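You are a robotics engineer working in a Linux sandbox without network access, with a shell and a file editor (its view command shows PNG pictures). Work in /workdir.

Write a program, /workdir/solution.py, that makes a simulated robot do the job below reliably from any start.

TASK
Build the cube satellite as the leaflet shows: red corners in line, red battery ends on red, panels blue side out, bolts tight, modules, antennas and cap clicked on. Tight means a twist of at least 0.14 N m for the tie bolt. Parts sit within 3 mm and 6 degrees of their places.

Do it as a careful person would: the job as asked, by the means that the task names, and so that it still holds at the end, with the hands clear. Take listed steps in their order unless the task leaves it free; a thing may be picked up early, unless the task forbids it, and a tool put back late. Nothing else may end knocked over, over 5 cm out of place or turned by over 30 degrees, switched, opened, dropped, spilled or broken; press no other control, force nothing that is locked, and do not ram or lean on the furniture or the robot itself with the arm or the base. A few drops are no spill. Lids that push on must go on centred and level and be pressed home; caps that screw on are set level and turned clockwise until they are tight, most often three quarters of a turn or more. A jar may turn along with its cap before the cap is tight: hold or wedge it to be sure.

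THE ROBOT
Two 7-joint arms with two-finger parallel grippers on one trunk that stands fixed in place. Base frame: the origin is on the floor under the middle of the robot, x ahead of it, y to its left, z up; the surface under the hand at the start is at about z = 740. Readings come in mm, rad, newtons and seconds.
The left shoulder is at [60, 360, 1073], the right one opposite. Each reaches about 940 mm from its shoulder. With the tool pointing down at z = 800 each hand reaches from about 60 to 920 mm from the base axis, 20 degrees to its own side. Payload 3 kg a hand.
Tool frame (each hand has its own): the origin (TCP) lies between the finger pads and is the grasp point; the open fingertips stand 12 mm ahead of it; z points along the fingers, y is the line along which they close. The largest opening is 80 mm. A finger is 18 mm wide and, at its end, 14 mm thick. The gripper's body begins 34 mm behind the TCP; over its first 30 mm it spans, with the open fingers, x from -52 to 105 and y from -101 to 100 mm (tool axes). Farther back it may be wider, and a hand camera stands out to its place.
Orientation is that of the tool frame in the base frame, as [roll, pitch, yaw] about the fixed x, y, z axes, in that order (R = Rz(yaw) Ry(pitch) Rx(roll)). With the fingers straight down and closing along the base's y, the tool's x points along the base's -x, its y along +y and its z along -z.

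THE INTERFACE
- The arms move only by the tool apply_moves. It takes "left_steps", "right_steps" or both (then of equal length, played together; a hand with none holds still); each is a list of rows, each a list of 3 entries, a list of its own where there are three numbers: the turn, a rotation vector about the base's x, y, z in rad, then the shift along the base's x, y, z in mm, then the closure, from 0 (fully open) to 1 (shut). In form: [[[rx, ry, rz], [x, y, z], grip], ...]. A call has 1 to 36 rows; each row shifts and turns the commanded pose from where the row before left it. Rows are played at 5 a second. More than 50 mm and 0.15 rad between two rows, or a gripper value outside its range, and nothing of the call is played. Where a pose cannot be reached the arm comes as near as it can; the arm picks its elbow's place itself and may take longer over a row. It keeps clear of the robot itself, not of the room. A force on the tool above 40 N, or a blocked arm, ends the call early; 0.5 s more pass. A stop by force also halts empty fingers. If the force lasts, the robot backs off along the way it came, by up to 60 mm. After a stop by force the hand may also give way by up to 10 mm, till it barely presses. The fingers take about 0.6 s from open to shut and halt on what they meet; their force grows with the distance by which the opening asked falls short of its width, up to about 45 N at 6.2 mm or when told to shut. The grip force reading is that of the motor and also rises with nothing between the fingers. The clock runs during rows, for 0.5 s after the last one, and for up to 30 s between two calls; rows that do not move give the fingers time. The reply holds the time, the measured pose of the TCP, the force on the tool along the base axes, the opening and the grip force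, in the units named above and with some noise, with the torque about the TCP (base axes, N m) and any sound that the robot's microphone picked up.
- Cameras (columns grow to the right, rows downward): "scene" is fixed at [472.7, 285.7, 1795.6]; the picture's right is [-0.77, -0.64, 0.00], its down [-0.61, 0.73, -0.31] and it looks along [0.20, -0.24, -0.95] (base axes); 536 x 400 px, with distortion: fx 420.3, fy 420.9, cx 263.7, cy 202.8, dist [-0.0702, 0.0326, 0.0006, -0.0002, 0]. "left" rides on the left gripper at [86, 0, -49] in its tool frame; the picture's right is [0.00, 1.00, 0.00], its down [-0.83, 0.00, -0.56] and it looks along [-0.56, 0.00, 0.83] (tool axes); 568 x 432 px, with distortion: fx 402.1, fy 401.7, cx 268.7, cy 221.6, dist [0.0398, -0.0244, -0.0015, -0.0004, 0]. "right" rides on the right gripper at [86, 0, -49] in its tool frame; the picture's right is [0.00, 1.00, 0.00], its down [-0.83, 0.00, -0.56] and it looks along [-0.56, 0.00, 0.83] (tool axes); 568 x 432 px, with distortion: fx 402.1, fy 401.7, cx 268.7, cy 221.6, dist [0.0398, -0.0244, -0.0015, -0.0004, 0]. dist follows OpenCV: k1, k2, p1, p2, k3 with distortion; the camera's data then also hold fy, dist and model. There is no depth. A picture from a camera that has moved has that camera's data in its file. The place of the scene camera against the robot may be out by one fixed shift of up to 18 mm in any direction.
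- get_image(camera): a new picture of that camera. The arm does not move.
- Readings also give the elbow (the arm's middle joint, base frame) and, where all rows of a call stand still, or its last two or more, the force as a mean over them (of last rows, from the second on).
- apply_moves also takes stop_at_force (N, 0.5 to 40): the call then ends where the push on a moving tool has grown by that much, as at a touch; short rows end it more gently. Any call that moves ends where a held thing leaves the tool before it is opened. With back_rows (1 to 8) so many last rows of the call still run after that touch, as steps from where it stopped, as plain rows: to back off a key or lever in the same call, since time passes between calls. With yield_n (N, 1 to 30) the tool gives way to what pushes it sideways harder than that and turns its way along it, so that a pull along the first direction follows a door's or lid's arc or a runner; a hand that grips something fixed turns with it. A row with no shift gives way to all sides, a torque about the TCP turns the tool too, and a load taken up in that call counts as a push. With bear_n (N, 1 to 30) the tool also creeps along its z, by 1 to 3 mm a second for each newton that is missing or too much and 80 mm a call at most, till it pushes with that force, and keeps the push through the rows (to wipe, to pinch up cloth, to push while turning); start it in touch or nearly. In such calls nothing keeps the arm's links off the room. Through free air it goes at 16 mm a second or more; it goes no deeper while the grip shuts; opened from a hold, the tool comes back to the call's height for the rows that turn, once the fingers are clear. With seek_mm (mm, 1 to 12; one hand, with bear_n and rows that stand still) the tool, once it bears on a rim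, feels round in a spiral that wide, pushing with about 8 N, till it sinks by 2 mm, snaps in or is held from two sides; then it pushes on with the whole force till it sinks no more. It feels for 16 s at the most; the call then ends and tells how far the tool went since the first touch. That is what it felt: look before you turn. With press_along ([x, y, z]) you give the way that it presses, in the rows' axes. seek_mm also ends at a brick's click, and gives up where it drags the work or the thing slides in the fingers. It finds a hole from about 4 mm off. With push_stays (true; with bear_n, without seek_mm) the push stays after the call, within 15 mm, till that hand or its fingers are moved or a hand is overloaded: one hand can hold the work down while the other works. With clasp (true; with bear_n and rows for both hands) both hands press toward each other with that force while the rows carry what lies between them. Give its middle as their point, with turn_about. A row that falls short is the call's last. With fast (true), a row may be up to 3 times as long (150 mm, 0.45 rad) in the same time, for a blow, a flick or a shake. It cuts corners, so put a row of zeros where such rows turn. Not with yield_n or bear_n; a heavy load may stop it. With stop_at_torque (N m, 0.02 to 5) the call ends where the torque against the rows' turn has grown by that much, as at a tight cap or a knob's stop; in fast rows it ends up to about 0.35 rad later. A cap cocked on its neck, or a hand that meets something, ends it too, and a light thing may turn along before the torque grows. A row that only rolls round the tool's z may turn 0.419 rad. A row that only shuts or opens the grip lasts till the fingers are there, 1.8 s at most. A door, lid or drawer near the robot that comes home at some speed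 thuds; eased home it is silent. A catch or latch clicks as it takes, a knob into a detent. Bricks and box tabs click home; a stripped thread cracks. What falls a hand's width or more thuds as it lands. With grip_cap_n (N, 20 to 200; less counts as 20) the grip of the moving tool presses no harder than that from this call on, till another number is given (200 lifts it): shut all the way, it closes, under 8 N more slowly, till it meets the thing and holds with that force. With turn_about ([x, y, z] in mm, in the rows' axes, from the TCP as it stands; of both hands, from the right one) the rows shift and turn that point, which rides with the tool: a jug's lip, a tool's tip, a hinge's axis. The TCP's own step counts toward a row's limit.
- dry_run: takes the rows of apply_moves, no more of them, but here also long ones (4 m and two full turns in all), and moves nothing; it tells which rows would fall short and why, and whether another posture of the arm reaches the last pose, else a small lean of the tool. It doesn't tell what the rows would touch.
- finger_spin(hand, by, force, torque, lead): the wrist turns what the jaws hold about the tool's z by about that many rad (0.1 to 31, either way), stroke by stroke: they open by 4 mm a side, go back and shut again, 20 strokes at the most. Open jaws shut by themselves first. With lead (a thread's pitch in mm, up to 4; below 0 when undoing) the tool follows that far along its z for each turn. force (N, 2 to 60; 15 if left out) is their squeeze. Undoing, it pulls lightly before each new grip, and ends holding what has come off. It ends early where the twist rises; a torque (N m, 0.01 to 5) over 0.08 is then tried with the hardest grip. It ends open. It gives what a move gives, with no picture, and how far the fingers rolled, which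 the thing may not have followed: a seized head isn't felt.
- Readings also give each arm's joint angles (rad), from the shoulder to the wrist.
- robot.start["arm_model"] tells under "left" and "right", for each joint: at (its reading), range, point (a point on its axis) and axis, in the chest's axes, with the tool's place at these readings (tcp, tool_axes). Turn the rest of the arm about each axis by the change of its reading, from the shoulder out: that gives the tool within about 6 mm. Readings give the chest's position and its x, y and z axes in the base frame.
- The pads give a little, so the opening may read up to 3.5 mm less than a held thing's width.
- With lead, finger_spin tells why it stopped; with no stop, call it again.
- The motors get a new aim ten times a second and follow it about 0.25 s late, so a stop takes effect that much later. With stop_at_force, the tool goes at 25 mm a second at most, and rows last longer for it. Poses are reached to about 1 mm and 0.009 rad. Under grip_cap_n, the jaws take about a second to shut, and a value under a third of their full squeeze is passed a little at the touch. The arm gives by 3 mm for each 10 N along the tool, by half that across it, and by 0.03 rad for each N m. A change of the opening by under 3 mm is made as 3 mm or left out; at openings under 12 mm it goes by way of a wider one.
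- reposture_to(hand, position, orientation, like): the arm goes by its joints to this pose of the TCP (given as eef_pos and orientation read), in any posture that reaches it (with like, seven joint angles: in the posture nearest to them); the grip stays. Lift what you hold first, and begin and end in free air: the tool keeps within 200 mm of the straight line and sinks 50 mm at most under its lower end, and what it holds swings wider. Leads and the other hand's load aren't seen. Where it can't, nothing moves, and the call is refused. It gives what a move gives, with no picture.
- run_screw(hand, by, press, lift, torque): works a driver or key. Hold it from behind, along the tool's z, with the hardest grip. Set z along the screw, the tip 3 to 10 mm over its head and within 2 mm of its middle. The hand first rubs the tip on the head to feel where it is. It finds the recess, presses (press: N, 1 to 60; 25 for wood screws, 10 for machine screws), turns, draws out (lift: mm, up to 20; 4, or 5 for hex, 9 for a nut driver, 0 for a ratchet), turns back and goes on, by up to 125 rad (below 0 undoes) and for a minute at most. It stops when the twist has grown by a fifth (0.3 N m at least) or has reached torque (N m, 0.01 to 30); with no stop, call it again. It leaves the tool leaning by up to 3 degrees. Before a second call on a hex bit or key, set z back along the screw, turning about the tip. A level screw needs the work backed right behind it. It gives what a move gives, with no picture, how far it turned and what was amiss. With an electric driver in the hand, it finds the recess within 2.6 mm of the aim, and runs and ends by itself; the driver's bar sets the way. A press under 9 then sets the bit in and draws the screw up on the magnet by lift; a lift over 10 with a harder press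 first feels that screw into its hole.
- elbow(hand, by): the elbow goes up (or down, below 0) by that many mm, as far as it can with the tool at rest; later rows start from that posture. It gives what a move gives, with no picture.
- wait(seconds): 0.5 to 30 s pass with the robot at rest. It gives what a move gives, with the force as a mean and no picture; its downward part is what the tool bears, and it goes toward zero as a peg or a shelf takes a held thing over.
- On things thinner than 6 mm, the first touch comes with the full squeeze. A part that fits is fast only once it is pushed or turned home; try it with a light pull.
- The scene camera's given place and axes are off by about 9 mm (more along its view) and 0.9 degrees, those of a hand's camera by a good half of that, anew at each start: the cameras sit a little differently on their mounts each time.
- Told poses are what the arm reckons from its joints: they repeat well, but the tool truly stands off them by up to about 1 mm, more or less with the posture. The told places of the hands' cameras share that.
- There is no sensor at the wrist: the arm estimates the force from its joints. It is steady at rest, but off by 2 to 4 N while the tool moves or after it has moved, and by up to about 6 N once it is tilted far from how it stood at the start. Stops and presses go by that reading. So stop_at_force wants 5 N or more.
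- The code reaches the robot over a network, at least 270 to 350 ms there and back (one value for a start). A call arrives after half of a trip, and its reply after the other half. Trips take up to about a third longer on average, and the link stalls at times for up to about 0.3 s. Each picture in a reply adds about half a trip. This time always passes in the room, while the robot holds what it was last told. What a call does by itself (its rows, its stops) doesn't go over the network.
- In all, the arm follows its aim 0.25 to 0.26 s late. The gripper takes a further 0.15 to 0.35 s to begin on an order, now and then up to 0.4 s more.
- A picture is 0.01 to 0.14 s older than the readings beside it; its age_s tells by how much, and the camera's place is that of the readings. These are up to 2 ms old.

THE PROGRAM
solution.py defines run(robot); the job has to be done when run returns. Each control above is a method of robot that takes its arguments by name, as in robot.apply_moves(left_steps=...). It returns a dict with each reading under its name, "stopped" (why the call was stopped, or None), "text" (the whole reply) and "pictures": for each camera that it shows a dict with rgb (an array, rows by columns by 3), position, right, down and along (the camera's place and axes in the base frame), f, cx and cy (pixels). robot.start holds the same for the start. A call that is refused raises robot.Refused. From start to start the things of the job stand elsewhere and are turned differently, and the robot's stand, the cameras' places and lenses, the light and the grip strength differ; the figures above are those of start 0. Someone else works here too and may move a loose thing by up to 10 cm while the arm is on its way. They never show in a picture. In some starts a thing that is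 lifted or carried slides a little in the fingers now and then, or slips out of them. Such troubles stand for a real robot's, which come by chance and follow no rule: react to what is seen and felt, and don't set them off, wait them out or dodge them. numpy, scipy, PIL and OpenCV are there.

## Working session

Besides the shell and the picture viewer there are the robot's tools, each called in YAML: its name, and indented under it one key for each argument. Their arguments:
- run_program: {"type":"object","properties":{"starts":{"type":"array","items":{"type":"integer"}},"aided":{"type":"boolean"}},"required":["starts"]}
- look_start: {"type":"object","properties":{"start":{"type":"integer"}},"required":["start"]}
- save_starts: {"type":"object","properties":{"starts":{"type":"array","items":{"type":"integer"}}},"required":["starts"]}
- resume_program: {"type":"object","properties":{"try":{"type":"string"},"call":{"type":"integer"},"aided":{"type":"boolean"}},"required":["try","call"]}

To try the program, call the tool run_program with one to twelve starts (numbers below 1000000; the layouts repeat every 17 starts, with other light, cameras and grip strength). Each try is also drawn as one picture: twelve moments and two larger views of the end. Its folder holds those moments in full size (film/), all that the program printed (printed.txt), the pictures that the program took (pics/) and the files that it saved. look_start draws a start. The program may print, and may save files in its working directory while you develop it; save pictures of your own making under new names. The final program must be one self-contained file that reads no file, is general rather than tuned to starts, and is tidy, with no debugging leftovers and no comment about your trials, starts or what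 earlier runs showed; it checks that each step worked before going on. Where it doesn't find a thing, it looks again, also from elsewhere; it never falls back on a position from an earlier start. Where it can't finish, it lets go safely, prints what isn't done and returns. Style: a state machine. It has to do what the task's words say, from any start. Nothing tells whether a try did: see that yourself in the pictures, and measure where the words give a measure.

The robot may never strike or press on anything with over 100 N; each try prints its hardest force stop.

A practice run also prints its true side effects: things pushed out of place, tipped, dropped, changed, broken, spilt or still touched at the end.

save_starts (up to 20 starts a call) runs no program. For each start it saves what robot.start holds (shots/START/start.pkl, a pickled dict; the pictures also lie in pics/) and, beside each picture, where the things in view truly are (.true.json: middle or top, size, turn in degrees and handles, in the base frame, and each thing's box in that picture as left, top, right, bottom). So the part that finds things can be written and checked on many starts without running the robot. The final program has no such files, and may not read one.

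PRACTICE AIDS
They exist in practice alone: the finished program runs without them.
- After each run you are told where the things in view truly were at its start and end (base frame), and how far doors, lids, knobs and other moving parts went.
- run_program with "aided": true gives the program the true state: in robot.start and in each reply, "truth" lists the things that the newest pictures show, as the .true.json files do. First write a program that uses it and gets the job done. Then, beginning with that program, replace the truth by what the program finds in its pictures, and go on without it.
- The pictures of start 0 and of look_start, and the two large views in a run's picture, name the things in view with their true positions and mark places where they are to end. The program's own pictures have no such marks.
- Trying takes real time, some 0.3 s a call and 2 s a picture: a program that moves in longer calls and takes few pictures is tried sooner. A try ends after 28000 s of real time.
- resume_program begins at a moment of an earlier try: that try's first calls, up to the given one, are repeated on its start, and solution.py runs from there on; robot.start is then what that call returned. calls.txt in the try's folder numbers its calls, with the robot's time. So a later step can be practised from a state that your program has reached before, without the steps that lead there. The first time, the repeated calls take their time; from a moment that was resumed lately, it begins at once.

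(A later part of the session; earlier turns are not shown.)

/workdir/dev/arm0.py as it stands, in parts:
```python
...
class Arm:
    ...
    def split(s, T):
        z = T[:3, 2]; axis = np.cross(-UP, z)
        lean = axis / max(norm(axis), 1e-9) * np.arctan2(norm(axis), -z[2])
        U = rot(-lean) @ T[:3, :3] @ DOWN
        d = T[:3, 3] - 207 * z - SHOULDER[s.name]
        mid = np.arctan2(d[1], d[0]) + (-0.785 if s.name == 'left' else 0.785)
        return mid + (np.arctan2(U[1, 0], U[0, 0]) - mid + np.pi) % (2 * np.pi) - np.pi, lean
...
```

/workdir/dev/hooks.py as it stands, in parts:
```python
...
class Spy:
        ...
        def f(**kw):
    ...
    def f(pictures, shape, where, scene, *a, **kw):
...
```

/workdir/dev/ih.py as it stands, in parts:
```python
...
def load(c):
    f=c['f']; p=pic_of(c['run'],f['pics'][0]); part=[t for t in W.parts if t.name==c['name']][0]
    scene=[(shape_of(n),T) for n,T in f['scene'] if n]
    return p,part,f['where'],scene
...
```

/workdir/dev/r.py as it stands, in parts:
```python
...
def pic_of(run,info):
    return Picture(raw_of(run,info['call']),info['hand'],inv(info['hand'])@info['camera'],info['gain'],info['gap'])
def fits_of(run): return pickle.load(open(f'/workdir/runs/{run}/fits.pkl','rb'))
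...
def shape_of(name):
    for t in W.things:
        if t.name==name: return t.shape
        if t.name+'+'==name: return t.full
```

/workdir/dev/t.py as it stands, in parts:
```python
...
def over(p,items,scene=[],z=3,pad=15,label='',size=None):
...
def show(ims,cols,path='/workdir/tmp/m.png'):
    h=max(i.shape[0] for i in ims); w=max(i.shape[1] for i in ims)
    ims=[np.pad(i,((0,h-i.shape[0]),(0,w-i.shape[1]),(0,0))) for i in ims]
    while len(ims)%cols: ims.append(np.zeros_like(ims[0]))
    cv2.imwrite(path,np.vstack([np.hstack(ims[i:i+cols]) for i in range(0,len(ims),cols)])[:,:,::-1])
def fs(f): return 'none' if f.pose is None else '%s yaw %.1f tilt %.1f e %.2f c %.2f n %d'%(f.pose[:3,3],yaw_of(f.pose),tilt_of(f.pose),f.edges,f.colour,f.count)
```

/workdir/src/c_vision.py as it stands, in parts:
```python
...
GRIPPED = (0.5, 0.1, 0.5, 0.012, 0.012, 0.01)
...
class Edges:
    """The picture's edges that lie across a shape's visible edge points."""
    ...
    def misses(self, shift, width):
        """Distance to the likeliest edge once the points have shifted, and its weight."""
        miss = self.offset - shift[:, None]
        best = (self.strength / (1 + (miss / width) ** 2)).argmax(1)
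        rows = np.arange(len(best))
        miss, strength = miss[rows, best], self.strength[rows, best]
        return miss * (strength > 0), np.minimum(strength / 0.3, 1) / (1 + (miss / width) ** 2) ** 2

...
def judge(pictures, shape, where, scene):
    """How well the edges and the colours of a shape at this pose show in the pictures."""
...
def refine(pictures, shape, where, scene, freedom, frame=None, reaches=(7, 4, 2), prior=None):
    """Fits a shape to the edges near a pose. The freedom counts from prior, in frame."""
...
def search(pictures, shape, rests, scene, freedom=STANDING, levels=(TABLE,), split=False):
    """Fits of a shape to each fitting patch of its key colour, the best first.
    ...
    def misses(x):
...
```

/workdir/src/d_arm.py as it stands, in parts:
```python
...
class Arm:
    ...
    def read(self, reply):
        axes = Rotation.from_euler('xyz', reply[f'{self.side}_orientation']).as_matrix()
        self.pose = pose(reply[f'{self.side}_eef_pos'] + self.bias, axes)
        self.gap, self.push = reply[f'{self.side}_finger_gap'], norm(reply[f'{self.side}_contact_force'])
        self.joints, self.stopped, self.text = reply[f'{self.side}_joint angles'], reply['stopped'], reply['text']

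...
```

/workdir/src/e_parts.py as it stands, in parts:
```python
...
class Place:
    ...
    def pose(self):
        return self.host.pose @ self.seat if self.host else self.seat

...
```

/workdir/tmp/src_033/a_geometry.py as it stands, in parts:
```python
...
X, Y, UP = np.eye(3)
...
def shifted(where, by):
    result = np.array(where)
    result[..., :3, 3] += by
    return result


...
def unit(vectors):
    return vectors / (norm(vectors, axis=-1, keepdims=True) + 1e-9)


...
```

```bash
cd /workdir; n=$(grep -n 'plan top plate' runs/037_start49/out.txt | head -1 | cut -d: -f1); tail -n +$n runs/037_start49/out.txt | grep -E 'MISHAP|FORCED|plan|rests|truth|^DRAG|dragged|^SET_AS|^LET' | head -36 | cut -c1-200
```

```text
  plan top plate (933.6 418.7 740.0 y-16.1 t0.0) left cost 5.8 w 23.6 pick (931.6 418.2 762.0 y-166 l36) put (768.1 98.7 868.1 y-150 l36) to (769.9 99.7 846.0 y-0.2 t0.0) FINAL
  truth [935.0, 420.0, 751.0] -106.0 0 mine [935. 420. 751.]
  !! MISHAP Slip stopped in row 8 (left hand): the held thing left the tool; the commanded pose is now the measured one
  rests (869.6 314.0 740.0 y-23.6 t0.1) vs seat [  99.7  214.3 -106. ] 23.5 fast False
  truth [870.0, 314.0, 751.0] -114.0 0 mine [869.6 314.  750.4]
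  plan top plate (869.6 314.0 740.0 y-23.6 t0.1) left cost 1.0 w 23.6 pick (868.9 314.1 760.8 y-9 l-12) put (769.2 99.5 866.8 y15 l-12) to (769.9 99.7 846.0 y-0.2 t0.0) FINAL
  truth [870.0, 314.0, 751.0] -114.0 0 mine [869.5 314.5 750.9]
  truth [771.0, 99.0, 870.0] -90.0 0 mine [770.8  99.4 870.3]
  rests (770.8 100.4 846.8 y-0.1 t0.1) vs seat [0.9 0.7 0.8] 0.1 fast False
  truth [771.0, 100.0, 857.0] -90.0 0 mine [770.8 100.4 857.2]
  plan bolt (729.2 -50.0 744.1 y-180.0 t0.0) left cost 0.4 w 19.4 pick (729.4 -49.8 855.4 y60 l6) put (812.8 142.3 888.3 y-120 l6) to (813.0 142.6 757.0 y-0.2 t0.0) FINAL
  truth [730.0, -50.0, 800.0] -90.0 1 mine [730.1 -49.9 800.2]
  truth [813.0, 142.0, 917.0] 91.0 1 mine [813.1 142.  918. ]
  rests (812.2 141.8 759.7 y-0.2 t0.0) vs seat [-0.8 -0.8  2.7] 0.0 fast False
  truth [813.0, 143.0, 817.0] 91.0 0 mine [812.2 141.8 815.7]
  plan bolt (729.2 -94.0 744.0 y-180.0 t0.0) left cost 0.9 w 19.4 pick (728.6 -93.7 856.1 y150 l12) put (812.1 56.8 889.1 y165 l12) to (812.8 56.6 757.0 y-0.2 t0.0) FINAL
  truth [730.0, -94.0, 800.0] -90.0 1 mine [730.  -93.6 800.2]
  truth [813.0, 56.0, 916.0] -73.0 0 mine [813.3  56.5 916.2]
  rests (812.1 56.4 759.6 y-165.2 t0.0) vs seat [-0.7 -0.2  2.6] 0.0 fast False
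  truth [813.0, 57.0, 817.0] -74.0 0 mine [812.1  56.4 815.6]
  plan bolt (729.3 -182.0 744.0 y-180.0 t0.0) right cost 0.7 w 19.4 pick (729.6 -182.1 855.3 y0 l6) put (726.5 57.0 888.3 y150 l6) to (726.8 56.8 757.0 y-0.2 t0.0) FINAL
  truth [730.0, -182.0, 800.0] -90.0 1 mine [ 729.8 -181.4  800. ]
  FORCED DROP (714.0 57.1 863.6 y-30.0 t0.1)
  !! MISHAP Slip forced
  rests (920.2 -56.6 742.6 y10.5 t86.0) vs seat [ 203.6 -168.3  -66.5] 86.0 fast False
  truth [730.0, -138.0, 800.0] -90.0 1 mine [ 930.4 -111.5  746.5]
  plan bolt (729.2 -138.0 744.0 y-180.0 t0.0) right cost 0.4 w 19.4 pick (729.6 -138.1 855.3 y0 l6) put (726.5 57.0 888.3 y150 l6) to (726.8 56.8 757.0 y-0.2 t0.0) FINAL
  truth [730.0, -138.0, 800.0] -90.0 1 mine [ 729.9 -137.9  800.1]
  !! MISHAP Slip stopped in row 5 (right hand): the held thing left the tool; the commanded pose is now the measured one
  rests (989.6 221.7 742.7 y-26.9 t86.0) vs seat [237.5 115.  -66.4] 86.0 fast False
  truth [813.0, 143.0, 817.0] 91.0 0 mine [964.3 171.9 746.6]
DRAG t1209 cpu375 rt2430 tries 2 bolt
  !! MISHAP Mishap no grip takes the bolt to its place
  dragged to [ 930.4  -111.53  746.52]
  rests (1025.5 180.2 736.6 y-42.9 t79.7) fast False
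  truth [813.0, 143.0, 817.0] 91.0 0 mine [988.  139.9 746.6]
```

```bash
cd /workdir; cat dev/r.py dev/fi.py dev/ih.py | cut -c1-260; grep -h 'yellow deck inhand' runs/035*/out.txt runs/037*/out.txt | awk '{print $5,$6,$7,$8,$9,$10,$11,$12}' | sort | uniq -c | sort -rn | head -40
```

```text
exec(open('/workdir/dev/t.py').read())
@functools.lru_cache(None)
def files_of(run):
    calls=[int(l.split()[0][1:]) for l in open(f'/workdir/runs/{run}/out.txt') if ' look ' in l and l.strip().startswith('#')]
    return dict(zip(calls,[f[:-4] for f in sorted(glob.glob(f'/workdir/runs/{run}/pics/*.png'),key=lambda f:int(os.path.basename(f).split('_')[0])) if '/000_' not in f]))
def raw_of(run,call,side=None):
    f=files_of(run)[call]
    raw=json.load(open(f+'.json')); raw['rgb']=cv2.imread(f+'.png')[:,:,::-1]; return raw
def pic_of(run,info):
    return Picture(raw_of(run,info['call']),info['hand'],inv(info['hand'])@info['camera'],info['gain'],info['gap'])
def fits_of(run): return pickle.load(open(f'/workdir/runs/{run}/fits.pkl','rb'))
W=World()
def shape_of(name):
    for t in W.things:
        if t.name==name: return t.shape
        if t.name+'+'==name: return t.full
"""fi.py RUN snap kind call...: find_in offline"""
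exec(open('/workdir/dev/r.py').read())
run,snap,kind=sys.argv[1:4]; L={l['call']:l for l in pickle.load(open(f'/workdir/runs/{run}/looks.pkl','rb'))['looks']}
S=pickle.load(open(f'/workdir/runs/{run}/snaps.pkl','rb'))[int(snap)]
for t,v in zip(W.things,S['things']): t.pose=v[0]
K=[p for p in W.parts if p.name.startswith(kind)][0].kind; pics=[pic_of(run,L[int(c)]) for c in sys.argv[4:]]
_s=search
def search(*a,**k):
    t=time.time(); r=_s(*a,**k); print('search',len(r),'%.0fs'%(time.time()-t)); [print('   ',fs(f),W.is_vacant(K.shape,f.pose)) for f in r[:4]]; return r
T=W.find_in(pics,K); print(len(K.shape.edge))
if T is not None: print(fs(judge(pics,K.shape,T,W.scene())),placed(T,K.shape.centre),'lowest',K.shape.lowest(T)); show([over(p,[(K.shape,T)],W.scene(),size=330,pad=40) for p in pics],3)
exec(open('/workdir/dev/r.py').read())
import re
def cases(run,pat):
    F=fits_of(run); out=[]; cur=None
    for l in open(f'/workdir/runs/{run}/out.txt'):
        if l[:1].isupper():
            cur=None
            if l.startswith('ALIGN') and re.search(pat,l): cur=dict(run=run,name=' '.join(l.split()[6:]),err=np.zeros(3),truth=None); out.append(cur)
            if l.startswith('LOWER') and out and 'res' not in out[-1]: cur=out[-1]
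            continue
        if cur is None: continue
        m=re.search(r'\[(\d+)\] track (\S+)',l)
        if m and m[2]!='None' and 'f' not in cur and F[int(m[1])]['shape']==cur['name']: cur['f']=F[int(m[1])]
        m=re.search(r'track None.* e(\S+) .*d\[(.*?)\]',l)
        if m: cur['err']=np.array(m[2].split(),float)
        m=re.search(r'feeler (\d+)',l)
        if m: cur['feeler']=int(m[1])
        m=re.search(r'truth \[(.*?)\] (\S+) (\S+) mine',l)
        if m: cur['truth']=np.array(m[1].replace(',',' ').split(),float); cur['tilt']=float(m[3])
        m=re.search(r'lowered (\w+)',l)
        if m: cur['res']=m[1]
    return [c for c in out if 'f' in c]
def load(c):
    f=c['f']; p=pic_of(c['run'],f['pics'][0]); part=[t for t in W.parts if t.name==c['name']][0]
    scene=[(shape_of(n),T) for n,T in f['scene'] if n]
    return p,part,f['where'],scene
def frame_of(p):
    closing=p.hand[:3,1]; fr=pose(p.hand[:3,3],np.transpose([np.cross(closing,UP),closing,UP])); fr[:3,:3]=Rotation.from_matrix(fr[:3,:3]).as_matrix(); return fr
def res(c,p,part,T):
    if c['truth'] is None: return np.full(3,np.nan)
    return (c['truth']+c['err']-placed(T,part.shape.centre))@frame_of(p)[:3,:3]
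def rel(p,part,T,T0):
    fr=frame_of(p); L=inv(fr)@T@inv(T0)@fr; return L[:3,3],np.degrees(turn_of(L[:3,:3]))
R27=['027_start3','027_start5','027_start6','027_start7']
      2 inhand d[ 0. 0. -0.] a[-0. -0. -0.]
      2 inhand d[ 0. -0. 0.] a[ 0. -0.
      1 inhand d[0. 0. 0.] a[-0. -0. 0.] e0.10
      1 inhand d[0. 0. 0.3] a[ 0. -0.1 0.
      1 inhand d[-0.5 0. 0.4] a[ 0.1 -0. 0.
      1 inhand d[-0.5 0. 0.1] a[-0.1 0.2 -0.1] e0.68
      1 inhand d[-0.5 -0. 0.4] a[-0.1 -0.1 0.1] e0.65
      1 inhand d[-0.4 0. 0.3] a[-0.2 0.1 0.1] e0.62
      1 inhand d[-0.4 -0. 0.4] a[0.1 0.4 0.1] e0.62
      1 inhand d[-0.4 -0. 0. ] a[0.2 0.1 0.
      1 inhand d[-0.3 0. 0.1] a[-0. 0. 0.2] e0.66
      1 inhand d[-0.3 0. 0.1] a[ 0.1 0.4 -0.
      1 inhand d[-0.3 -0. 0.1] a[0.1 0.5 0.1] e0.58
      1 inhand d[-0.3 -0. 0.1] a[-0. 0.3 0.1] e0.65
      1 inhand d[-0.3 -0. -0.2] a[0.4 0.1 0. ]
      1 inhand d[-0.2 0.1 0.3] a[-0. -0.2 0. ]
      1 inhand d[-0.2 0. 0.3] a[0.1 0.1 0.1] e0.56
      1 inhand d[-0.2 0. 0.2] a[0.1 0.2 0.2] e0.57
      1 inhand d[-0.2 -0. 0.1] a[0.1 0.2 0. ]
      1 inhand d[-0.1 0. 0.2] a[0. 0.1 0.1] e0.65
      1 inhand d[-0. 0. 0.] a[-0. -0. -0.] e0.12
      1 inhand d[-0. 0. 0.] a[ 0. -0. -0.]
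      1 inhand d[-0. 0. -0.] a[-0. 0. -0.] e0.11
      1 inhand d[-0. 0. -0.] a[-0. -0. 0.] e0.24
      1 inhand d[-0. -0. -0.5] a[0. 0.2 0.2] e0.44
      1 inhand d[-0. -0. -0.5] a[0. 0.1 0.1] e0.46
      1 inhand d[-0. -0. -0.4] a[-0.1 0.1 0.1] e0.44
      1 inhand d[ 0.6 -0. -0.2] a[-0. -0. 0.2]
      1 inhand d[ 0. 0. -0.] a[0. 0. 0.]
      1 inhand d[ 0. 0. -0.] a[-0. 0. 0.]
      1 inhand d[ 0. -0.1 0.3] a[ 0.2 -0.1
      1 inhand d[ 0. -0.1 0.2] a[0.1 0.2 0.3]
      1 inhand d[ 0. -0.1 -0. ] a[-0.1 0.1
      1 inhand d[ 0. -0. -0.] a[ 0. 0.
      1 inhand d[ 0. -0. -0.6] a[-0.1 0.2 0.
      1 inhand d[ 0. -0. -0.4] a[-0.1 0.2 0.1]
```

```bash
cd /workdir; grep -n "def over\|def show\|def fs" -A3 dev/t.py | cut -c1-220; cat > tmp/q.py <<'EOF'
exec(open('/workdir/dev/r.py').read())
run='037_start41'; F=fits_of(run); f=F[116]; pics=[pic_of(run,i) for i in f['pics']]; sh=shape_of('yellow deck'); E=f['where']
hand=pics[0].hand; closing=unit(hand[:3,1]*(1,1,0)); frame=pose(hand[:3,3],np.transpose([np.cross(closing,UP),closing,UP]))
def rated(where):
    where=refine(pics,sh,where,[],GRIPPED,frame,(4,2,2)).pose
    edges=[Edges(p,sh,where,[],2) for p in pics]
    w=np.concatenate([e.misses(np.zeros(len(e.points)),1)[1] for e in edges]); t=abs(unit(np.vstack([e.gain for e in edges]))@closing)<.7
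    m=[(w[g].sum()+8)/(g.sum()+16) for g in (t,~t)]; return .7*m[0]+.3*m[1],where
Ts=[]
for s in (0,-1,-2,-3,-4,-6,2):
    r,T=rated(shifted(E,UP*s)); print(s,round(r,2),(T[:3,3]-E[:3,3]).round(1),fs(judge(pics,sh,T,[]))); Ts.append(T)
show([over(pics[0],[(sh,Ts[k])],[],size=560,pad=10) for k in (0,3)],2)
EOF
python3 tmp/q.py; grep -E 'lowered|inhand|MISHAP|^[A-Z]' runs/037_start41/out.txt | awk '/SET_ASIDE/{f=1} f' | head -30 | cut -c1-170
```

```text
9:def over(p,items,scene=[],z=3,pad=15,label='',size=None):
10-    pts=[];ok=[]
11-    for sh,T in items:
12-        e=Edges(p,sh,T,scene,2); pts.append(p.project(e.points)[0]); ok.append(e.matched())
--
20:def show(ims,cols,path='/workdir/tmp/m.png'):
21-    h=max(i.shape[0] for i in ims); w=max(i.shape[1] for i in ims)
22-    ims=[np.pad(i,((0,h-i.shape[0]),(0,w-i.shape[1]),(0,0))) for i in ims]
23-    while len(ims)%cols: ims.append(np.zeros_like(ims[0]))
--
25:def fs(f): return 'none' if f.pose is None else '%s yaw %.1f tilt %.1f e %.2f c %.2f n %d'%(f.pose[:3,3],yaw_of(f.pose),tilt_of(f.pose),f.edges,f.colour,f.count)
0 0.32 [-0.   0.  -0.5] [769.3   99.35 775.42] yaw 0.1 tilt 0.3 e 0.46 c 0.76 n 542
-1 0.26 [-0.   0.  -0.8] [769.28  99.35 775.1 ] yaw 0.2 tilt 0.3 e 0.46 c 0.78 n 546
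-2 0.31 [ 0.   0.1 -2. ] [769.36  99.38 773.85] yaw 0.2 tilt 0.3 e 0.45 c 0.82 n 566
-3 0.38 [-0.   0.1 -3.7] [769.29  99.45 772.22] yaw 0.1 tilt 0.6 e 0.57 c 0.80 n 596
-4 0.41 [-0.   0.1 -3.7] [769.29  99.4  772.17] yaw 0.1 tilt 0.5 e 0.58 c 0.80 n 598
-6 0.21 [ 0.   0.1 -5.7] [769.33  99.37 770.23] yaw 0.2 tilt 0.3 e 0.37 c 0.67 n 624
2 0.22 [0.1 0.  2.1] [769.36  99.34 778.  ] yaw 0.2 tilt 0.3 e 0.38 c 0.63 n 502
SET_ASIDE t312 cpu50 rt621 tries 4 yellow deck
CARRY t312 cpu50 rt621 tries 5 yellow deck
ALIGN t316 cpu50 rt628 tries 5 yellow deck
    [134] track yellow deck inhand d[ 0.  0. -0.] a[-0.  0.  0.] e0.11 n544 0.7s
LOWER t317 cpu51 rt635 tries 5 yellow deck
  !! MISHAP Mishap the hand did not arrive
  lowered BLOCKED h 11.8
RECOVER t320 cpu51 rt641 tries 6 yellow deck
CARRY t322 cpu51 rt645 tries 6 yellow deck
ALIGN t323 cpu51 rt647 tries 6 yellow deck
    [135] track yellow deck inhand d[-0.  0.  0.] a[-0. -0. -0.] e0.12 n544 0.6s
LOWER t325 cpu52 rt655 tries 6 yellow deck
  !! MISHAP Mishap the hand did not arrive
  lowered BLOCKED h 11.7
RECOVER t327 cpu52 rt661 tries 7 yellow deck
CARRY t329 cpu52 rt664 tries 7 yellow deck
ALIGN t330 cpu52 rt668 tries 7 yellow deck
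    [136] track yellow deck inhand d[ 0.  0. -0.] a[-0. -0. -0.] e0.13 n544 0.7s
LOWER t332 cpu52 rt675 tries 7 yellow deck
  !! MISHAP Mishap the hand did not arrive
  lowered BLOCKED h 11.5
RECOVER t335 cpu52 rt681 tries 8 yellow deck
CARRY t337 cpu52 rt685 tries 8 yellow deck
ALIGN t338 cpu52 rt687 tries 8 yellow deck
    [137] track yellow deck inhand d[ 0.  0. -0.] a[0. 0. 0.] e0.15 n544 0.6s
LOWER t340 cpu53 rt697 tries 8 yellow deck
  !! MISHAP Mishap the hand did not arrive
  lowered BLOCKED h 11.1
RECOVER t342 cpu53 rt703 tries 9 yellow deck
SET_ASIDE t344 cpu53 rt706 tries 9 yellow deck
```

View /workdir/tmp/m.png

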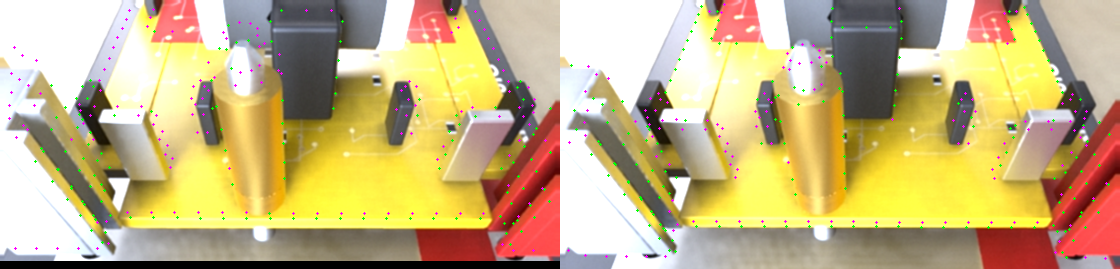

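```bash
cd /workdir; grep -E 'inhand|truth' runs/037_start41/out.txt | cut -c1-110 | sed -n '2,24p' | paste - - | cut -c1-200; n=$(grep -n '^SET_ASIDE' runs/037_start41/out.txt | head -1 | cut -d: -f1); sed -n "$n,+14p" runs/037_start41/out.txt | cut -c1-200; echo; n=$(grep -n 'plan green' runs/037_start54/out.txt | head -1 | cut -d: -f1); tail -n +$n runs/037_start54/out.txt | grep -E 'inhand|truth|lowered|plan|MISH' | head -64 | awk '/lowered/{printf "%s ",$4; next} {print substr($0,1,130)}'
```

```text
    [116] track yellow deck inhand d[-0.  -0.  -0.5] a[0.  0.1 0.1] e0.46 n542 0.8s	  truth [770.0, 100.0, 789.0] -90.0 0 mine [769.3  99.3 791.4]
    [118] track yellow deck inhand d[ 0.  -0.  -0.6] a[-0.1  0.2  0. ] e0.45 n546 0.8s	  truth [770.0, 100.0, 790.0] -90.0 0 mine [769.7  99.6 792.5]
    [120] track yellow deck inhand d[-0.  -0.  -0.4] a[-0.1  0.1  0.1] e0.44 n542 0.4s	  truth [770.0, 101.0, 790.0] -90.0 0 mine [769.3  99.7 793. ]
    [122] track yellow deck inhand d[-0.  -0.  -0.5] a[0.  0.2 0.2] e0.44 n546 0.4s	  truth [770.0, 100.0, 790.0] -90.0 0 mine [769.5  98.6 791.9]
    [124] track yellow deck inhand d[ 0.  -0.  -0.4] a[-0.1  0.2  0.1] e0.44 n546 0.7s	  truth [770.0, 100.0, 790.0] -90.0 0 mine [769.   98.9 792.3]
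    [126] track yellow deck inhand d[-0.  0. -0.] a[-0. -0.  0.] e0.24 n544 0.7s	  truth [770.0, 99.0, 779.0] -90.0 0 mine [770.1  99.2 793.6]
    [128] track yellow deck inhand d[ 0.  0. -0.] a[-0. -0. -0.] e0.18 n544 0.7s	  truth [770.0, 100.0, 779.0] -90.0 0 mine [769.6  99.1 792.9]
    [130] track yellow deck inhand d[ 0. -0.  0.] a[ 0. -0. -0.] e0.19 n544 0.7s	  truth [770.0, 99.0, 779.0] -90.0 0 mine [769.2  98.9 792.9]
    [132] track yellow deck inhand d[ 0. -0.  0.] a[ 0. -0.  0.] e0.18 n544 0.7s	  truth [770.0, 100.0, 779.0] -90.0 0 mine [769.4  99.  792.7]
    [134] track yellow deck inhand d[ 0.  0. -0.] a[-0.  0.  0.] e0.11 n544 0.7s	  truth [641.0, 268.0, 757.0] 0.0 0 mine [627.3 267.2 768.5]
    [135] track yellow deck inhand d[-0.  0.  0.] a[-0. -0. -0.] e0.12 n544 0.6s	  truth [641.0, 268.0, 757.0] 0.0 0 mine [626.9 267.3 768.1]
    [136] track yellow deck inhand d[ 0.  0. -0.] a[-0. -0. -0.] e0.13 n544 0.7s	
SET_ASIDE t312 cpu50 rt621 tries 4 yellow deck
CARRY t312 cpu50 rt621 tries 5 yellow deck
      #166 l n14 (625.4 266.9 776.0 y-0 l0) gap 11.2 gf 40 F [-3, -1, 0] q [ 0.2  0.6 -0.1  2.1  0.1  0.5  0.1]
ALIGN t316 cpu50 rt628 tries 5 yellow deck
      #167 look l (625.4 266.9 776.0 y-0 l0)
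      #168 l n2 (627.1 267.2 771.5 y0 l0) gap 11.2 gf 40 F [-2, 1, 8]
      #169 look l (627.1 267.2 771.5 y0 l0)
    [134] track yellow deck inhand d[ 0.  0. -0.] a[-0.  0.  0.] e0.11 n544 0.7s
  held (627.3 267.2 752.5 y90.3 t0.2) in hand [-0.24 -0.    2.98] feeler 0
  truth [641.0, 268.0, 757.0] 0.0 0 mine [627.3 267.2 768.5]
LOWER t317 cpu51 rt635 tries 5 yellow deck
      #170 l n4 (627.0 267.1 771.0 y0 l-1) gap 11.2 gf 40 F [-9, 2, 27]
  !! MISHAP Mishap the hand did not arrive
  lowered BLOCKED h 11.8
RECOVER t320 cpu51 rt641 tries 6 yellow deck

  plan green deck (642.3 447.9 739.9 y-12.7 t0.1) left cost 0.3 w 20 pick (654.0 445.3 761.4 y-103 l-0) put (781.9 99.3 811.5 y-90
  truth [643.0, 448.0, 757.0] -103.0 0 mine [642.3 447.5 755.9]
    [154] track green deck inhand d[-0.3 -0.  -0.3] a[ 0.1  0.  -0.2] e0.44 n580 0.4s
  truth [769.0, 99.0, 817.0] -90.0 0 mine [769.3  99.5 819.5]
3.2 20.9     [156] track green deck inhand d[-0.4  0.  -0.2] a[-0.  -0.1 -0.2] e0.44 n576 0.7s
  truth [769.0, 101.0, 817.0] -90.0 0 mine [769.1 100.5 820.2]
3.2 3.2 3.0 2.9 3.0 3.1 21.6     [158] track green deck inhand d[-0.4 -0.  -0.1] a[-0.   0.  -0.2] e0.44 n576 0.7s
  truth [769.0, 100.0, 817.0] -90.0 1 mine [769.  100.  819.6]
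3.0 3.0 2.9 3.0 2.8 5.6 20.9     [160] track green deck inhand d[-0.3 -0.  -0.2] a[-0.2 -0.2 -0.2] e0.48 n578 0.5s
  truth [770.0, 100.0, 817.0] -90.0 0 mine [769.7  99.7 819.7]
3.3 6.5 3.0 3.3 3.4 3.1 21.9     [162] track green deck inhand d[-0.3 -0.  -0.1] a[-0.5 -0.3 -0.3] e0.48 n578 0.6s
  truth [770.0, 100.0, 817.0] -90.0 0 mine [770.1  99.6 819.2]
6.1 2.8 5.9 5.2 5.6 3.2 21.0     [164] track green deck inhand d[-0.4 -0.   0. ] a[-0.2  0.  -0.1] e0.40 n576 0.6s
  truth [770.0, 100.0, 817.0] -90.0 0 mine [769.8  99.2 820. ]
7.3 5.0   !! MISHAP Mishap the green deck does not go in
21.4     [166] track green deck inhand d[-0.1  0.1 -3.2] a[-0.4 -0.2 -0.2] e0.75 n606 0.6s
  truth [601.0, 291.0, 763.0] 0.0 0 mine [600.9 290.8 762. ]
-0.4   truth [601.0, 291.0, 757.0] 0.0 0 mine [601.  290.8 755.9]
  plan green deck (601.0 290.8 739.9 y90.1 t0.1) left cost 0.2 w 20 pick (601.0 302.8 761.5 y0 l-0) put (781.9 99.3 811.5 y-90 l-0
  truth [601.0, 291.0, 757.0] 0.0 0 mine [601.3 290.8 756.1]
    [171] track green deck inhand d[-0.2  0.   0. ] a[0.  0.1 0.1] e0.66 n572 0.6s
  truth [770.0, 100.0, 820.0] -90.0 0 mine [769.9 100.1 819.4]
-0.2   truth [770.0, 99.0, 807.0] -90.0 0 mine [770.1  99.  806.1]
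  plan orange module (653.6 -171.7 740.0 y-151.0 t0.1) left cost 1.6 w 30 pick (652.2 -172.5 759.4 y29 l-10) put (742.2 99.4 814.9
  truth [654.0, -171.0, 750.0] -62.0 0 mine [ 652.8 -170.9  751.4]
    [179] track orange module inhand d[ 0.3  0.  -0.1] a[ 0.  0. -0.] e0.76 n258 0.2s
  truth [745.0, 99.0, 817.0] -90.0 0 mine [744.5  98.8 818.2]
1.2   !! MISHAP Mishap stopped in row 2 (left hand): the force on the tool passed its limit at 40 N (the readings are from after the s
```

```bash
cd /workdir; cat > dev/sl2.py <<'EOF'
"""sl2.py k n: ratings of slides for all in-hand cases"""
import os; os.environ['OMP_NUM_THREADS']=os.environ['OPENBLAS_NUM_THREADS']='1'
exec(open('/workdir/dev/r.py').read()); cv2.setNumThreads(1); import re
k,n=map(int,sys.argv[1:3]); out=[]
for d in sorted(glob.glob('/workdir/runs/03[357]_*'),reverse=True)[k::n]:
    run=os.path.basename(d)
    try: F=fits_of(run)
    except Exception: continue
    L=open(d+'/out.txt').read().split('\n'); seen={}
    for j,l in enumerate(L):
        m=re.search(r'\[(\d+)\] track (.*) inhand',l)
        if not m or int(m[1])>=len(F) or m[2] in('panel','bolt','antenna'): continue
        seen[m[2]]=seen.get(m[2],0)+1
        if seen[m[2]]>(7 if '41' in run else 3): continue
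        f=F[int(m[1])]; pics=[pic_of(run,i) for i in f['pics']]; sh=shape_of(m[2]); E=f['where']
        hand=pics[0].hand; closing=unit(hand[:3,1]*(1,1,0)); frame=pose(hand[:3,3],np.transpose([np.cross(closing,UP),closing,UP]))
        def rated(where):
            where=refine(pics,sh,where,[],GRIPPED,frame,(4,2,2)).pose
            edges=[Edges(p,sh,where,[],2) for p in pics]
            w=np.concatenate([e.misses(np.zeros(len(e.points)),1)[1] for e in edges]); t=abs(unit(np.vstack([e.gain for e in edges]))@closing)<.7
            mm=[(w[g].sum()+8)/(g.sum()+16) for g in (t,~t)]; return .7*mm[0]+.3*mm[1],(where[2,3]-E[2,3]),len(w)
        R=[rated(shifted(E,UP*s)) for s in (0,-2,-4,-6,-8,2)]
        low=next((x.split() for x in L[j:j+14] if 'lowered' in x),['','',''])
        out.append((run,int(m[1]),m[2],R,low[1],low[-1]))
        pickle.dump(out,open(f'/workdir/tmp/sl{k}.pkl','wb'))
EOF
(timeout 400 python3 dev/sl2.py 0 2 > tmp/a.txt 2>&1 &); (timeout 400 python3 dev/sl2.py 1 2 > tmp/b.txt 2>&1 &)
n=$(grep -n 'plan cap' runs/037_start49/out.txt | head -1 | cut -d: -f1); tail -n +$n runs/037_start49/out.txt | grep -E 'MISHAP|FORCED|plan|rests|truth|^DRAG|dragged|^SET_AS|^LET|lowered|^PRESS' | head -34 | cut -c1-200
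```

```text
  plan cap (693.9 -336.2 740.0 y-135.8 t0.0) right cost 1.5 w 29 pick (695.4 -338.9 756.5 y-61 l20) put (767.2 98.2 872.5 y-150 l20) to (769.9 99.7 856.0 y-0.2 t0.0) FINAL
  lowered in h -0.5
  rests (770.2 100.0 855.9 y134.8 t0.0) vs seat [ 0.3  0.3 -0.1] 0.0 fast True
  plan antenna (729.1 -285.1 744.0 y179.8 t0.0) right cost 2.3 w 4 pick (730.8 -285.6 795.8 y-15 l30) put (805.4 98.7 903.8 y-150 l30) to (806.9 99.6 852.0 y-0.2 t0.0) FINAL
  lowered BLOCKED h 5.0
  lowered in h -7.8
  !! MISHAP Mishap the antenna is not in sight
  rests (753.6 68.9 857.9 y121.1 t87.5) vs seat [-20.6 -11.  -30.7] 87.5 fast False
  plan antenna (753.6 68.9 857.9 y121.1 t87.5) left cost 3.5 w 4 pick (801.8 97.9 866.7 y30 l-0) put (629.0 242.1 753.1 y-15 l2) to (574.1 255.7 746.7 y76.1 t90.0) RELAY
  !! MISHAP Mishap stopped in row 10 (left hand): the force on the tool passed its limit at 45 N (the readings are from after the stop); the commanded pose is now the measured one
  !! MISHAP Mishap stopped in row 4 (left hand): the force on the tool passed its limit at 45 N (the readings are from after the stop); the commanded pose is now the measured one
  !! MISHAP Mishap stopped in row 4 (left hand): the force on the tool passed its limit at 52 N (the readings are from after the stop); the commanded pose is now the measured one
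  !! MISHAP Mishap stopped in row 4 (left hand): the force on the tool passed its limit at 45 N (the readings are from after the stop); the commanded pose is now the measured one
SET_ASIDE t2030 cpu872 rt4241 tries 8.5 antenna
LET_GO t2030 cpu872 rt4241 tries 9.5 antenna
  rests (570.8 251.3 836.0 y81.2 t87.2) vs seat [-2.7 -1.  91.1] 5.9 fast False
  plan antenna (570.8 251.3 836.0 y81.2 t87.2) left cost 6.8 w 13.4 pick (590.1 248.3 845.6 y171 l-43) put (726.7 93.7 872.0 y-135 l44) to (732.9 99.8 852.0 y-0.2 t0.0) FINAL
  !! MISHAP Mishap the fingers met something above the antenna
  rests (571.1 251.0 835.9 y80.7 t87.9) vs seat [-124.1  145.1  -52.9] 87.9 fast False
  plan antenna (571.1 251.0 835.9 y80.7 t87.9) left cost 6.8 w 13.4 pick (590.5 247.9 845.3 y171 l-44) put (726.7 93.7 872.0 y-135 l44) to (732.9 99.8 852.0 y-0.2 t0.0) FINAL
  !! MISHAP Mishap the antenna is not where it was
  rests (571.1 251.2 836.1 y80.9 t87.8) vs seat [-124.1  145.4  -52.7] 87.8 fast False
  plan antenna (571.1 251.2 836.1 y80.9 t87.8) left cost 6.8 w 13.4 pick (590.5 248.1 845.6 y171 l-44) put (726.7 93.7 872.0 y-135 l44) to (732.9 99.8 852.0 y-0.2 t0.0) FINAL
  !! MISHAP Mishap the antenna is not where it was
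  rests (571.3 251.1 835.9 y80.8 t87.9) vs seat [-123.9  145.2  -53. ] 87.9 fast False
  plan antenna (571.3 251.1 835.9 y80.8 t87.9) left cost 6.8 w 13.4 pick (590.7 248.0 845.3 y171 l-44) put (726.7 93.7 872.0 y-135 l44) to (732.9 99.8 852.0 y-0.2 t0.0) FINAL
  !! MISHAP Mishap the antenna is not where it was
  rests (571.0 250.9 836.3 y80.9 t88.0) vs seat [-124.1  145.1  -52.6] 88.0 fast False
  plan antenna (571.0 250.9 836.3 y80.9 t88.0) left cost 6.9 w 13.4 pick (590.4 247.8 845.7 y171 l-44) put (726.7 93.7 872.0 y-135 l44) to (732.9 99.8 852.0 y-0.2 t0.0) FINAL
  !! MISHAP Mishap the fingers met something above the antenna
  rests (571.2 251.0 835.6 y81.2 t87.4) vs seat [-123.9  145.4  -52.8] 87.4 fast False
  plan antenna (571.2 251.0 835.6 y81.2 t87.4) left cost 7.7 w 13.4 pick (590.6 248.0 845.2 y-9 l43) put (724.2 99.8 872.0 y-0 l-44) to (732.9 99.8 852.0 y-0.2 t0.0) FINAL
  !! MISHAP Mishap the fingers met something above the antenna
  rests (571.4 250.8 835.8 y80.8 t88.3) vs seat [-123.7  144.9  -53.3] 88.3 fast False
```

View /workdir/runs/037_start49/film.png

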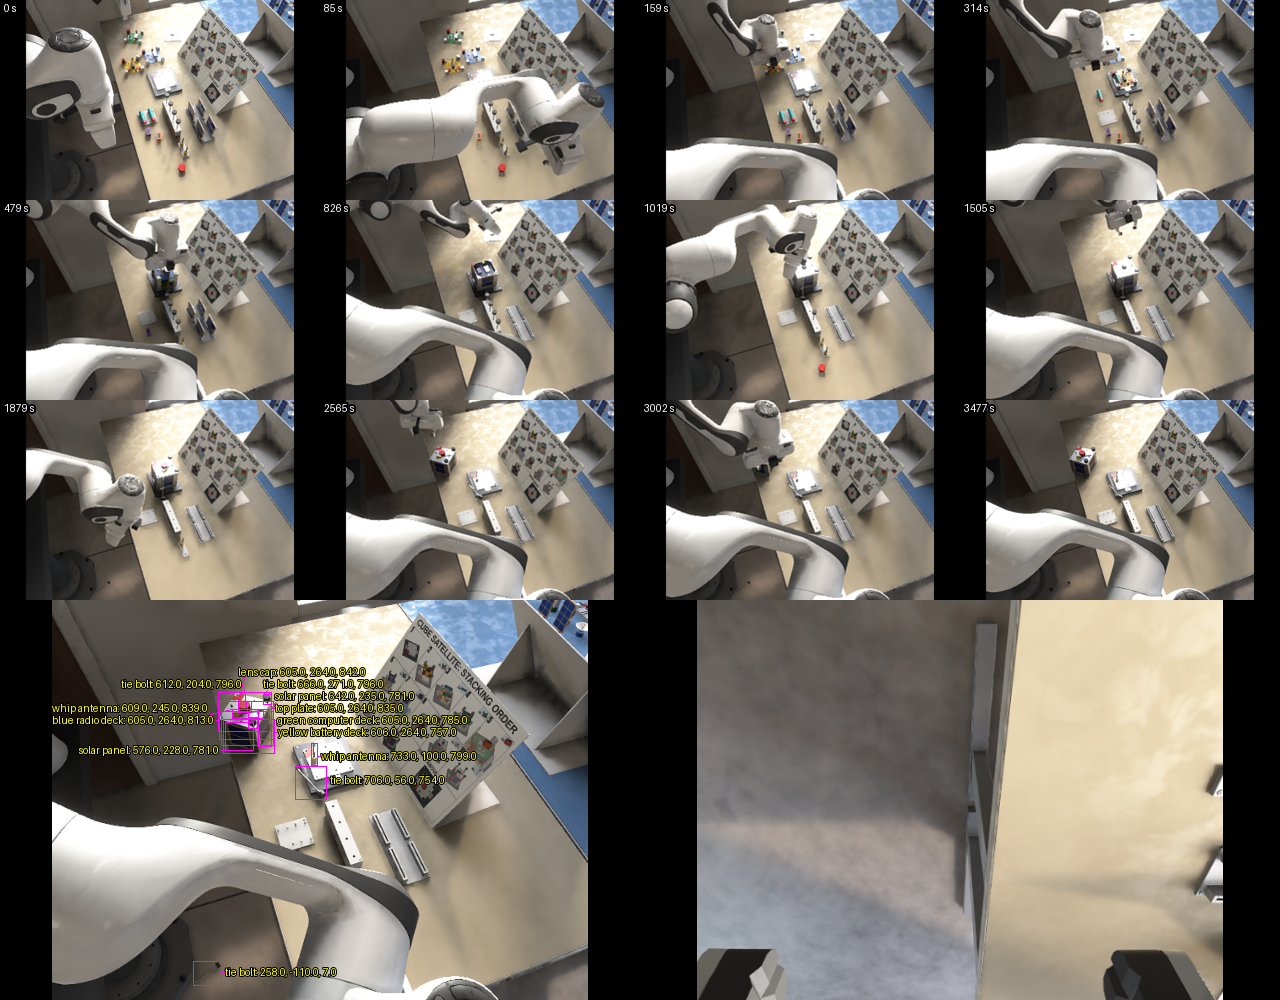

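```bash
cd /workdir; n=$(grep -n 'plan antenna' runs/037_start49/out.txt | head -1 | cut -d: -f1); tail -n +$n runs/037_start49/out.txt | head -52 | tail -42 | grep -v 'look' | cut -c1-190; echo; n=$(grep -n 'plan orange' runs/037_start54/out.txt | head -1 | cut -d: -f1); tail -n +$n runs/037_start54/out.txt | head -44 | tail -22 | cut -c1-200
```

```text
      #607 r n3 (731.2 -286.3 795.5 y-15 l30) gap 3.7 gf 44 F [-1, 1, 0]
      #608 r n2 (731.3 -286.2 803.1 y-15 l30) gap 3.7 gf 44 F [-2, -1, 1]
  held (729.9 -285.5 751.7 y179.7 t0.4) in hand [-5.36  0.   12.05] feeler 0
BRING t1702 cpu797 rt3484 tries 0 antenna
      #609 r n6 (631.3 -286.6 815.1 y-15 l30) gap 3.7 gf 44 F [-2, 0, 1]
      #610 r n36 (628.0 88.7 816.1 y-157 l28) gap 2.8 gf 44 F [-2, 0, 3] q [ 0.8  0.8 -0.1  1.8  0.   0.1 -2.8]
      #611 r n2 (627.6 98.1 816.0 y-150 l30) gap 2.8 gf 44 F [-3, 1, 2]
CARRY t1714 cpu797 rt3506 tries 0 antenna
      #612 r n14 (805.8 98.8 929.0 y-150 l30) gap 2.5 gf 44 F [-1, -4, 4] q [ 0.6  1.  -0.   1.  -0.   0.6 -3.1]
ALIGN t1717 cpu797 rt3522 tries 0 antenna
      #614 r n3 (805.6 98.7 921.2 y-150 l30) gap 2.3 gf 44 F [-1, -3, 3]
    [637] track antenna inhand d[-0. -0. -0.] a[ 0. -0.  0.] e0.10 n100 1.7s
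    [638] track None (770.6 99.7 762.0 y-0.1 t0.1) e0.72 c0.73 n261 d[ 0.7  0.  -0. ] 0.3s
  held (806.9 99.3 869.8 y44.9 t0.2) in hand [-5.36  0.   12.05] feeler 0
LOWER t1719 cpu799 rt3552 tries 0 antenna
      #616 r n4 (806.7 98.1 912.8 y-150 l30) gap 2.3 gf 44 F [-2, -4, 4]
      #617 r n7 f6 (807.7 98.9 908.4 y-150 l30) gap 2.3 gf 44 F [-1, -2, 2] stopped in row 7 (right hand): the force on the tool changed by as much as was asked; the commanded pose now lies 
  lowered BLOCKED h 5.0
LOWER t1726 cpu799 rt3619 tries 0 antenna
      #618 r n4 (806.6 98.9 914.2 y-150 l30) gap 2.5 gf 44 F [-2, -2, 2]
      #619 r n8 f6 (807.0 99.3 907.2 y-150 l30) gap 2.8 gf 44 F [0, -1, 5]
      #620 r n9 f27 (806.5 99.6 895.6 y-150 l30) gap 2.3 gf 44 F [2, 2, 4]
  lowered in h -7.8
RELEASE t1732 cpu799 rt3673 tries 0 antenna
      #621 r n3 (806.3 99.6 895.5 y-150 l30) gap 14.5 gf 0 F [-1, 1, 1]
      #622 r n4 (806.2 99.0 908.9 y-150 l30) gap 14.5 gf 0 F [-2, 1, 1]
      #623 r n3 (806.1 99.3 938.4 y-150 l30) gap 14.5 gf 0 F [-1, 2, 1]
CHECK t1738 cpu799 rt3685 tries 0.5 antenna
    [639] track None (770.6 100.1 762.1 y-0.1 t0.1) e0.73 c0.76 n271 d[0.7 0.4 0.1] 0.3s
    [645] track antenna (807.1 100.5 851.9 y44.9 t0.2) e0.46 c0.41 n129 d[ 0.2  0.4 -0. ] 0.2s
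      #625 r n26 (755.9 68.0 991.6 y32 l-20) gap 79.8 gf 0 F [0, 0, 1] q [ 0.9  0.8 -0.5  1.2  0.5  0.8 -0.2]
    [646] track None (769.9 100.3 762.2 y-0.3 t0.0) e0.86 c0.64 n315 d[0.  0.6 0.2] 0.3s
    [652] track antenna (805.9 100.0 856.6 y44.9 t0.1) e0.32 c0.22 n254 d[-0.4  0.3 -0.3] 0.3s
LOCATE t1746 cpu801 rt3698 tries 0.5 antenna
      #627 r n4 (738.5 56.3 1025.9 y32 l-12) gap 79.8 gf 0 F [-1, -1, 1]
    [658] track antenna (807.5 100.1 854.6 y-0.2 t0.5) e0.37 c0.01 n129 d[0.3 0.5 0.1] 0.2s
    [662] search antenna (781.6 86.5 814.6 y-36.2 t1.3) e0.98 c0.48 n49 0.7s

    [180] track None (770.3 99.4 762.0 y-0.1 t0.1) e0.71 c0.79 n551 d[ 0.4  0.1 -0. ] 0.2s
  held (744.5 98.8 807.7 y-180.0 t0.1) in hand [0.33 0.01 9.17] feeler 0
  truth [745.0, 99.0, 817.0] -90.0 0 mine [744.5  98.8 818.2]
LOWER t505 cpu54 rt1167 tries 0 orange module
      #265 l n4 (743.2 98.9 821.5 y0 l-10) gap 29.2 gf 29 F [0, 0, -2]
      #266 l n6 f6 (742.8 99.6 814.7 y-0 l-10) gap 29.2 gf 29 F [1, -1, 1]
      #267 l n9 f27 (743.2 99.2 814.3 y-0 l-10) gap 29.2 gf 29 F [-7, 2, 19]
  lowered in h 1.2
RELEASE t513 cpu54 rt1193 tries 0 orange module
      #268 l n3 (743.0 99.2 814.6 y-0 l-10) gap 37.4 gf 0 F [1, 0, 1]
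      #269 l n4 (742.8 99.3 812.4 y-0 l-10) gap 37.4 gf 0 F [1, -1, -1] stops so far: 1, the hardest at 40 N stopped in row 2 (left hand): the force on the tool passed its limit at 40 N (the readings 
  !! MISHAP Mishap stopped in row 2 (left hand): the force on the tool passed its limit at 40 N (the readings are from after the stop); the commanded pose is now the measured one
RECOVER t516 cpu54 rt1206 tries 1 orange module
      #270 l n5 (742.9 99.1 843.0 y-0 l-10) gap 37.4 gf 0 F [1, 0, -1] stops so far: 1, the hardest at 40 N
  snap 270
CHOOSE t518 cpu54 rt1209 tries 1 orange module
LOCATE t518 cpu54 rt1209 tries 1 orange module
      #271 l n8 (728.1 106.2 958.7 y-21 l12) gap 79.9 gf 0 F [0, -2, 0] stops so far: 1, the hardest at 40 N
      #272 look l (728.1 106.2 958.7 y-21 l12)
      #273 l n12 (731.4 88.0 957.9 y44 l12) gap 79.9 gf 0 F [1, -2, -2] stops so far: 1, the hardest at 40 N
      #274 look l (731.4 88.0 957.9 y44 l12)
      #275 l n21 (744.8 116.1 958.4 y-86 l12) gap 79.9 gf 0 F [1, 1, 0] q [ 0.2  0.8  0.2  1.2 -0.4  1.3 -1. ] stops so far: 1, the hardest at 40 N
```

```bash
cd /workdir; cat tmp/a.txt tmp/b.txt; cat > tmp/q.py <<'EOF'
import pickle, numpy as np
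C=sum((pickle.load(open(f'/workdir/tmp/sl{k}.pkl','rb')) for k in (0,1)),[])
print(len(C))
for name in sorted({c[2] for c in C}):
    S=[c for c in C if c[2]==name]; r0=np.array([c[3][0][0] for c in S])
    print(name,len(S),'n',int(np.median([c[3][0][2] for c in S])),'r0 pct',np.percentile(r0,[5,25,50,95]).round(2))
    for c in S:
        far=[r for r in c[3][1:] if abs(r[1]-c[3][0][1])>1.3]
        if not far: continue
        b=max(far)
        if b[0]>c[3][0][0]-0.01: print('    ',c[0],c[1],'r0 %.2f dz %.1f | best %.2f dz %.1f'%(*c[3][0][:2],*b[:2]),c[4],c[5])
EOF
python3 tmp/q.py
```

```text
148
blue deck 13 n 542 r0 pct [0.38 0.42 0.43 0.53]
cap 14 n 99 r0 pct [0.43 0.63 0.68 0.76]
     037_start57 466 r0 0.68 dz 0.1 | best 0.71 dz 1.6 in -0.7
     037_start49 625 r0 0.74 dz 0.2 | best 0.74 dz 1.6 in -0.5
     037_start54 996 r0 0.36 dz 0.0 | best 0.41 dz 2.0 in -0.8
cell 41 n 126 r0 pct [0.34 0.6  0.68 0.77]
     035_start124 122 r0 0.31 dz 0.2 | best 0.56 dz 1.5 in 8.9
     035_start124 143 r0 0.53 dz 0.3 | best 0.53 dz 1.6 in 9.4
     037_start56 122 r0 0.34 dz -0.0 | best 0.56 dz 1.6 in 9.6
     037_start40 123 r0 0.35 dz 0.2 | best 0.36 dz 1.9 in 9.8
     035_start121 139 r0 0.34 dz 0.0 | best 0.43 dz 1.9 BLOCKED 13.4
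green deck 15 n 546 r0 pct [0.34 0.41 0.43 0.5 ]
     037_start54 154 r0 0.34 dz -0.3 | best 0.45 dz -3.6 BLOCKED 3.2
     037_start54 156 r0 0.33 dz -0.2 | best 0.43 dz -3.6 BLOCKED 3.2
     037_start54 158 r0 0.35 dz -0.1 | best 0.44 dz -3.5 BLOCKED 3.0
orange module 17 n 168 r0 pct [0.45 0.52 0.59 0.69]
purple module 15 n 182 r0 pct [0.45 0.63 0.66 0.76]
     035_start123 180 r0 0.25 dz 0.2 | best 0.63 dz 2.0 in 2.5
top plate 12 n 472 r0 pct [0.58 0.6  0.62 0.64]
yellow deck 21 n 628 r0 pct [0.2  0.32 0.41 0.48]
     037_start41 116 r0 0.32 dz -0.5 | best 0.41 dz -3.7 BLOCKED 3.0
     037_start41 118 r0 0.32 dz -0.6 | best 0.43 dz -3.7 BLOCKED 2.7
     037_start41 120 r0 0.32 dz -0.4 | best 0.41 dz -3.7 BLOCKED 5.3
     037_start41 122 r0 0.33 dz -0.5 | best 0.41 dz -3.7 BLOCKED 2.8
     037_start41 124 r0 0.32 dz -0.4 | best 0.42 dz -3.6 BLOCKED 7.2
     037_start41 126 r0 0.20 dz 0.0 | best 0.25 dz -3.7 BLOCKED 14.8
     037_start41 128 r0 0.19 dz -0.3 | best 0.20 dz -6.2 BLOCKED 14.7
```

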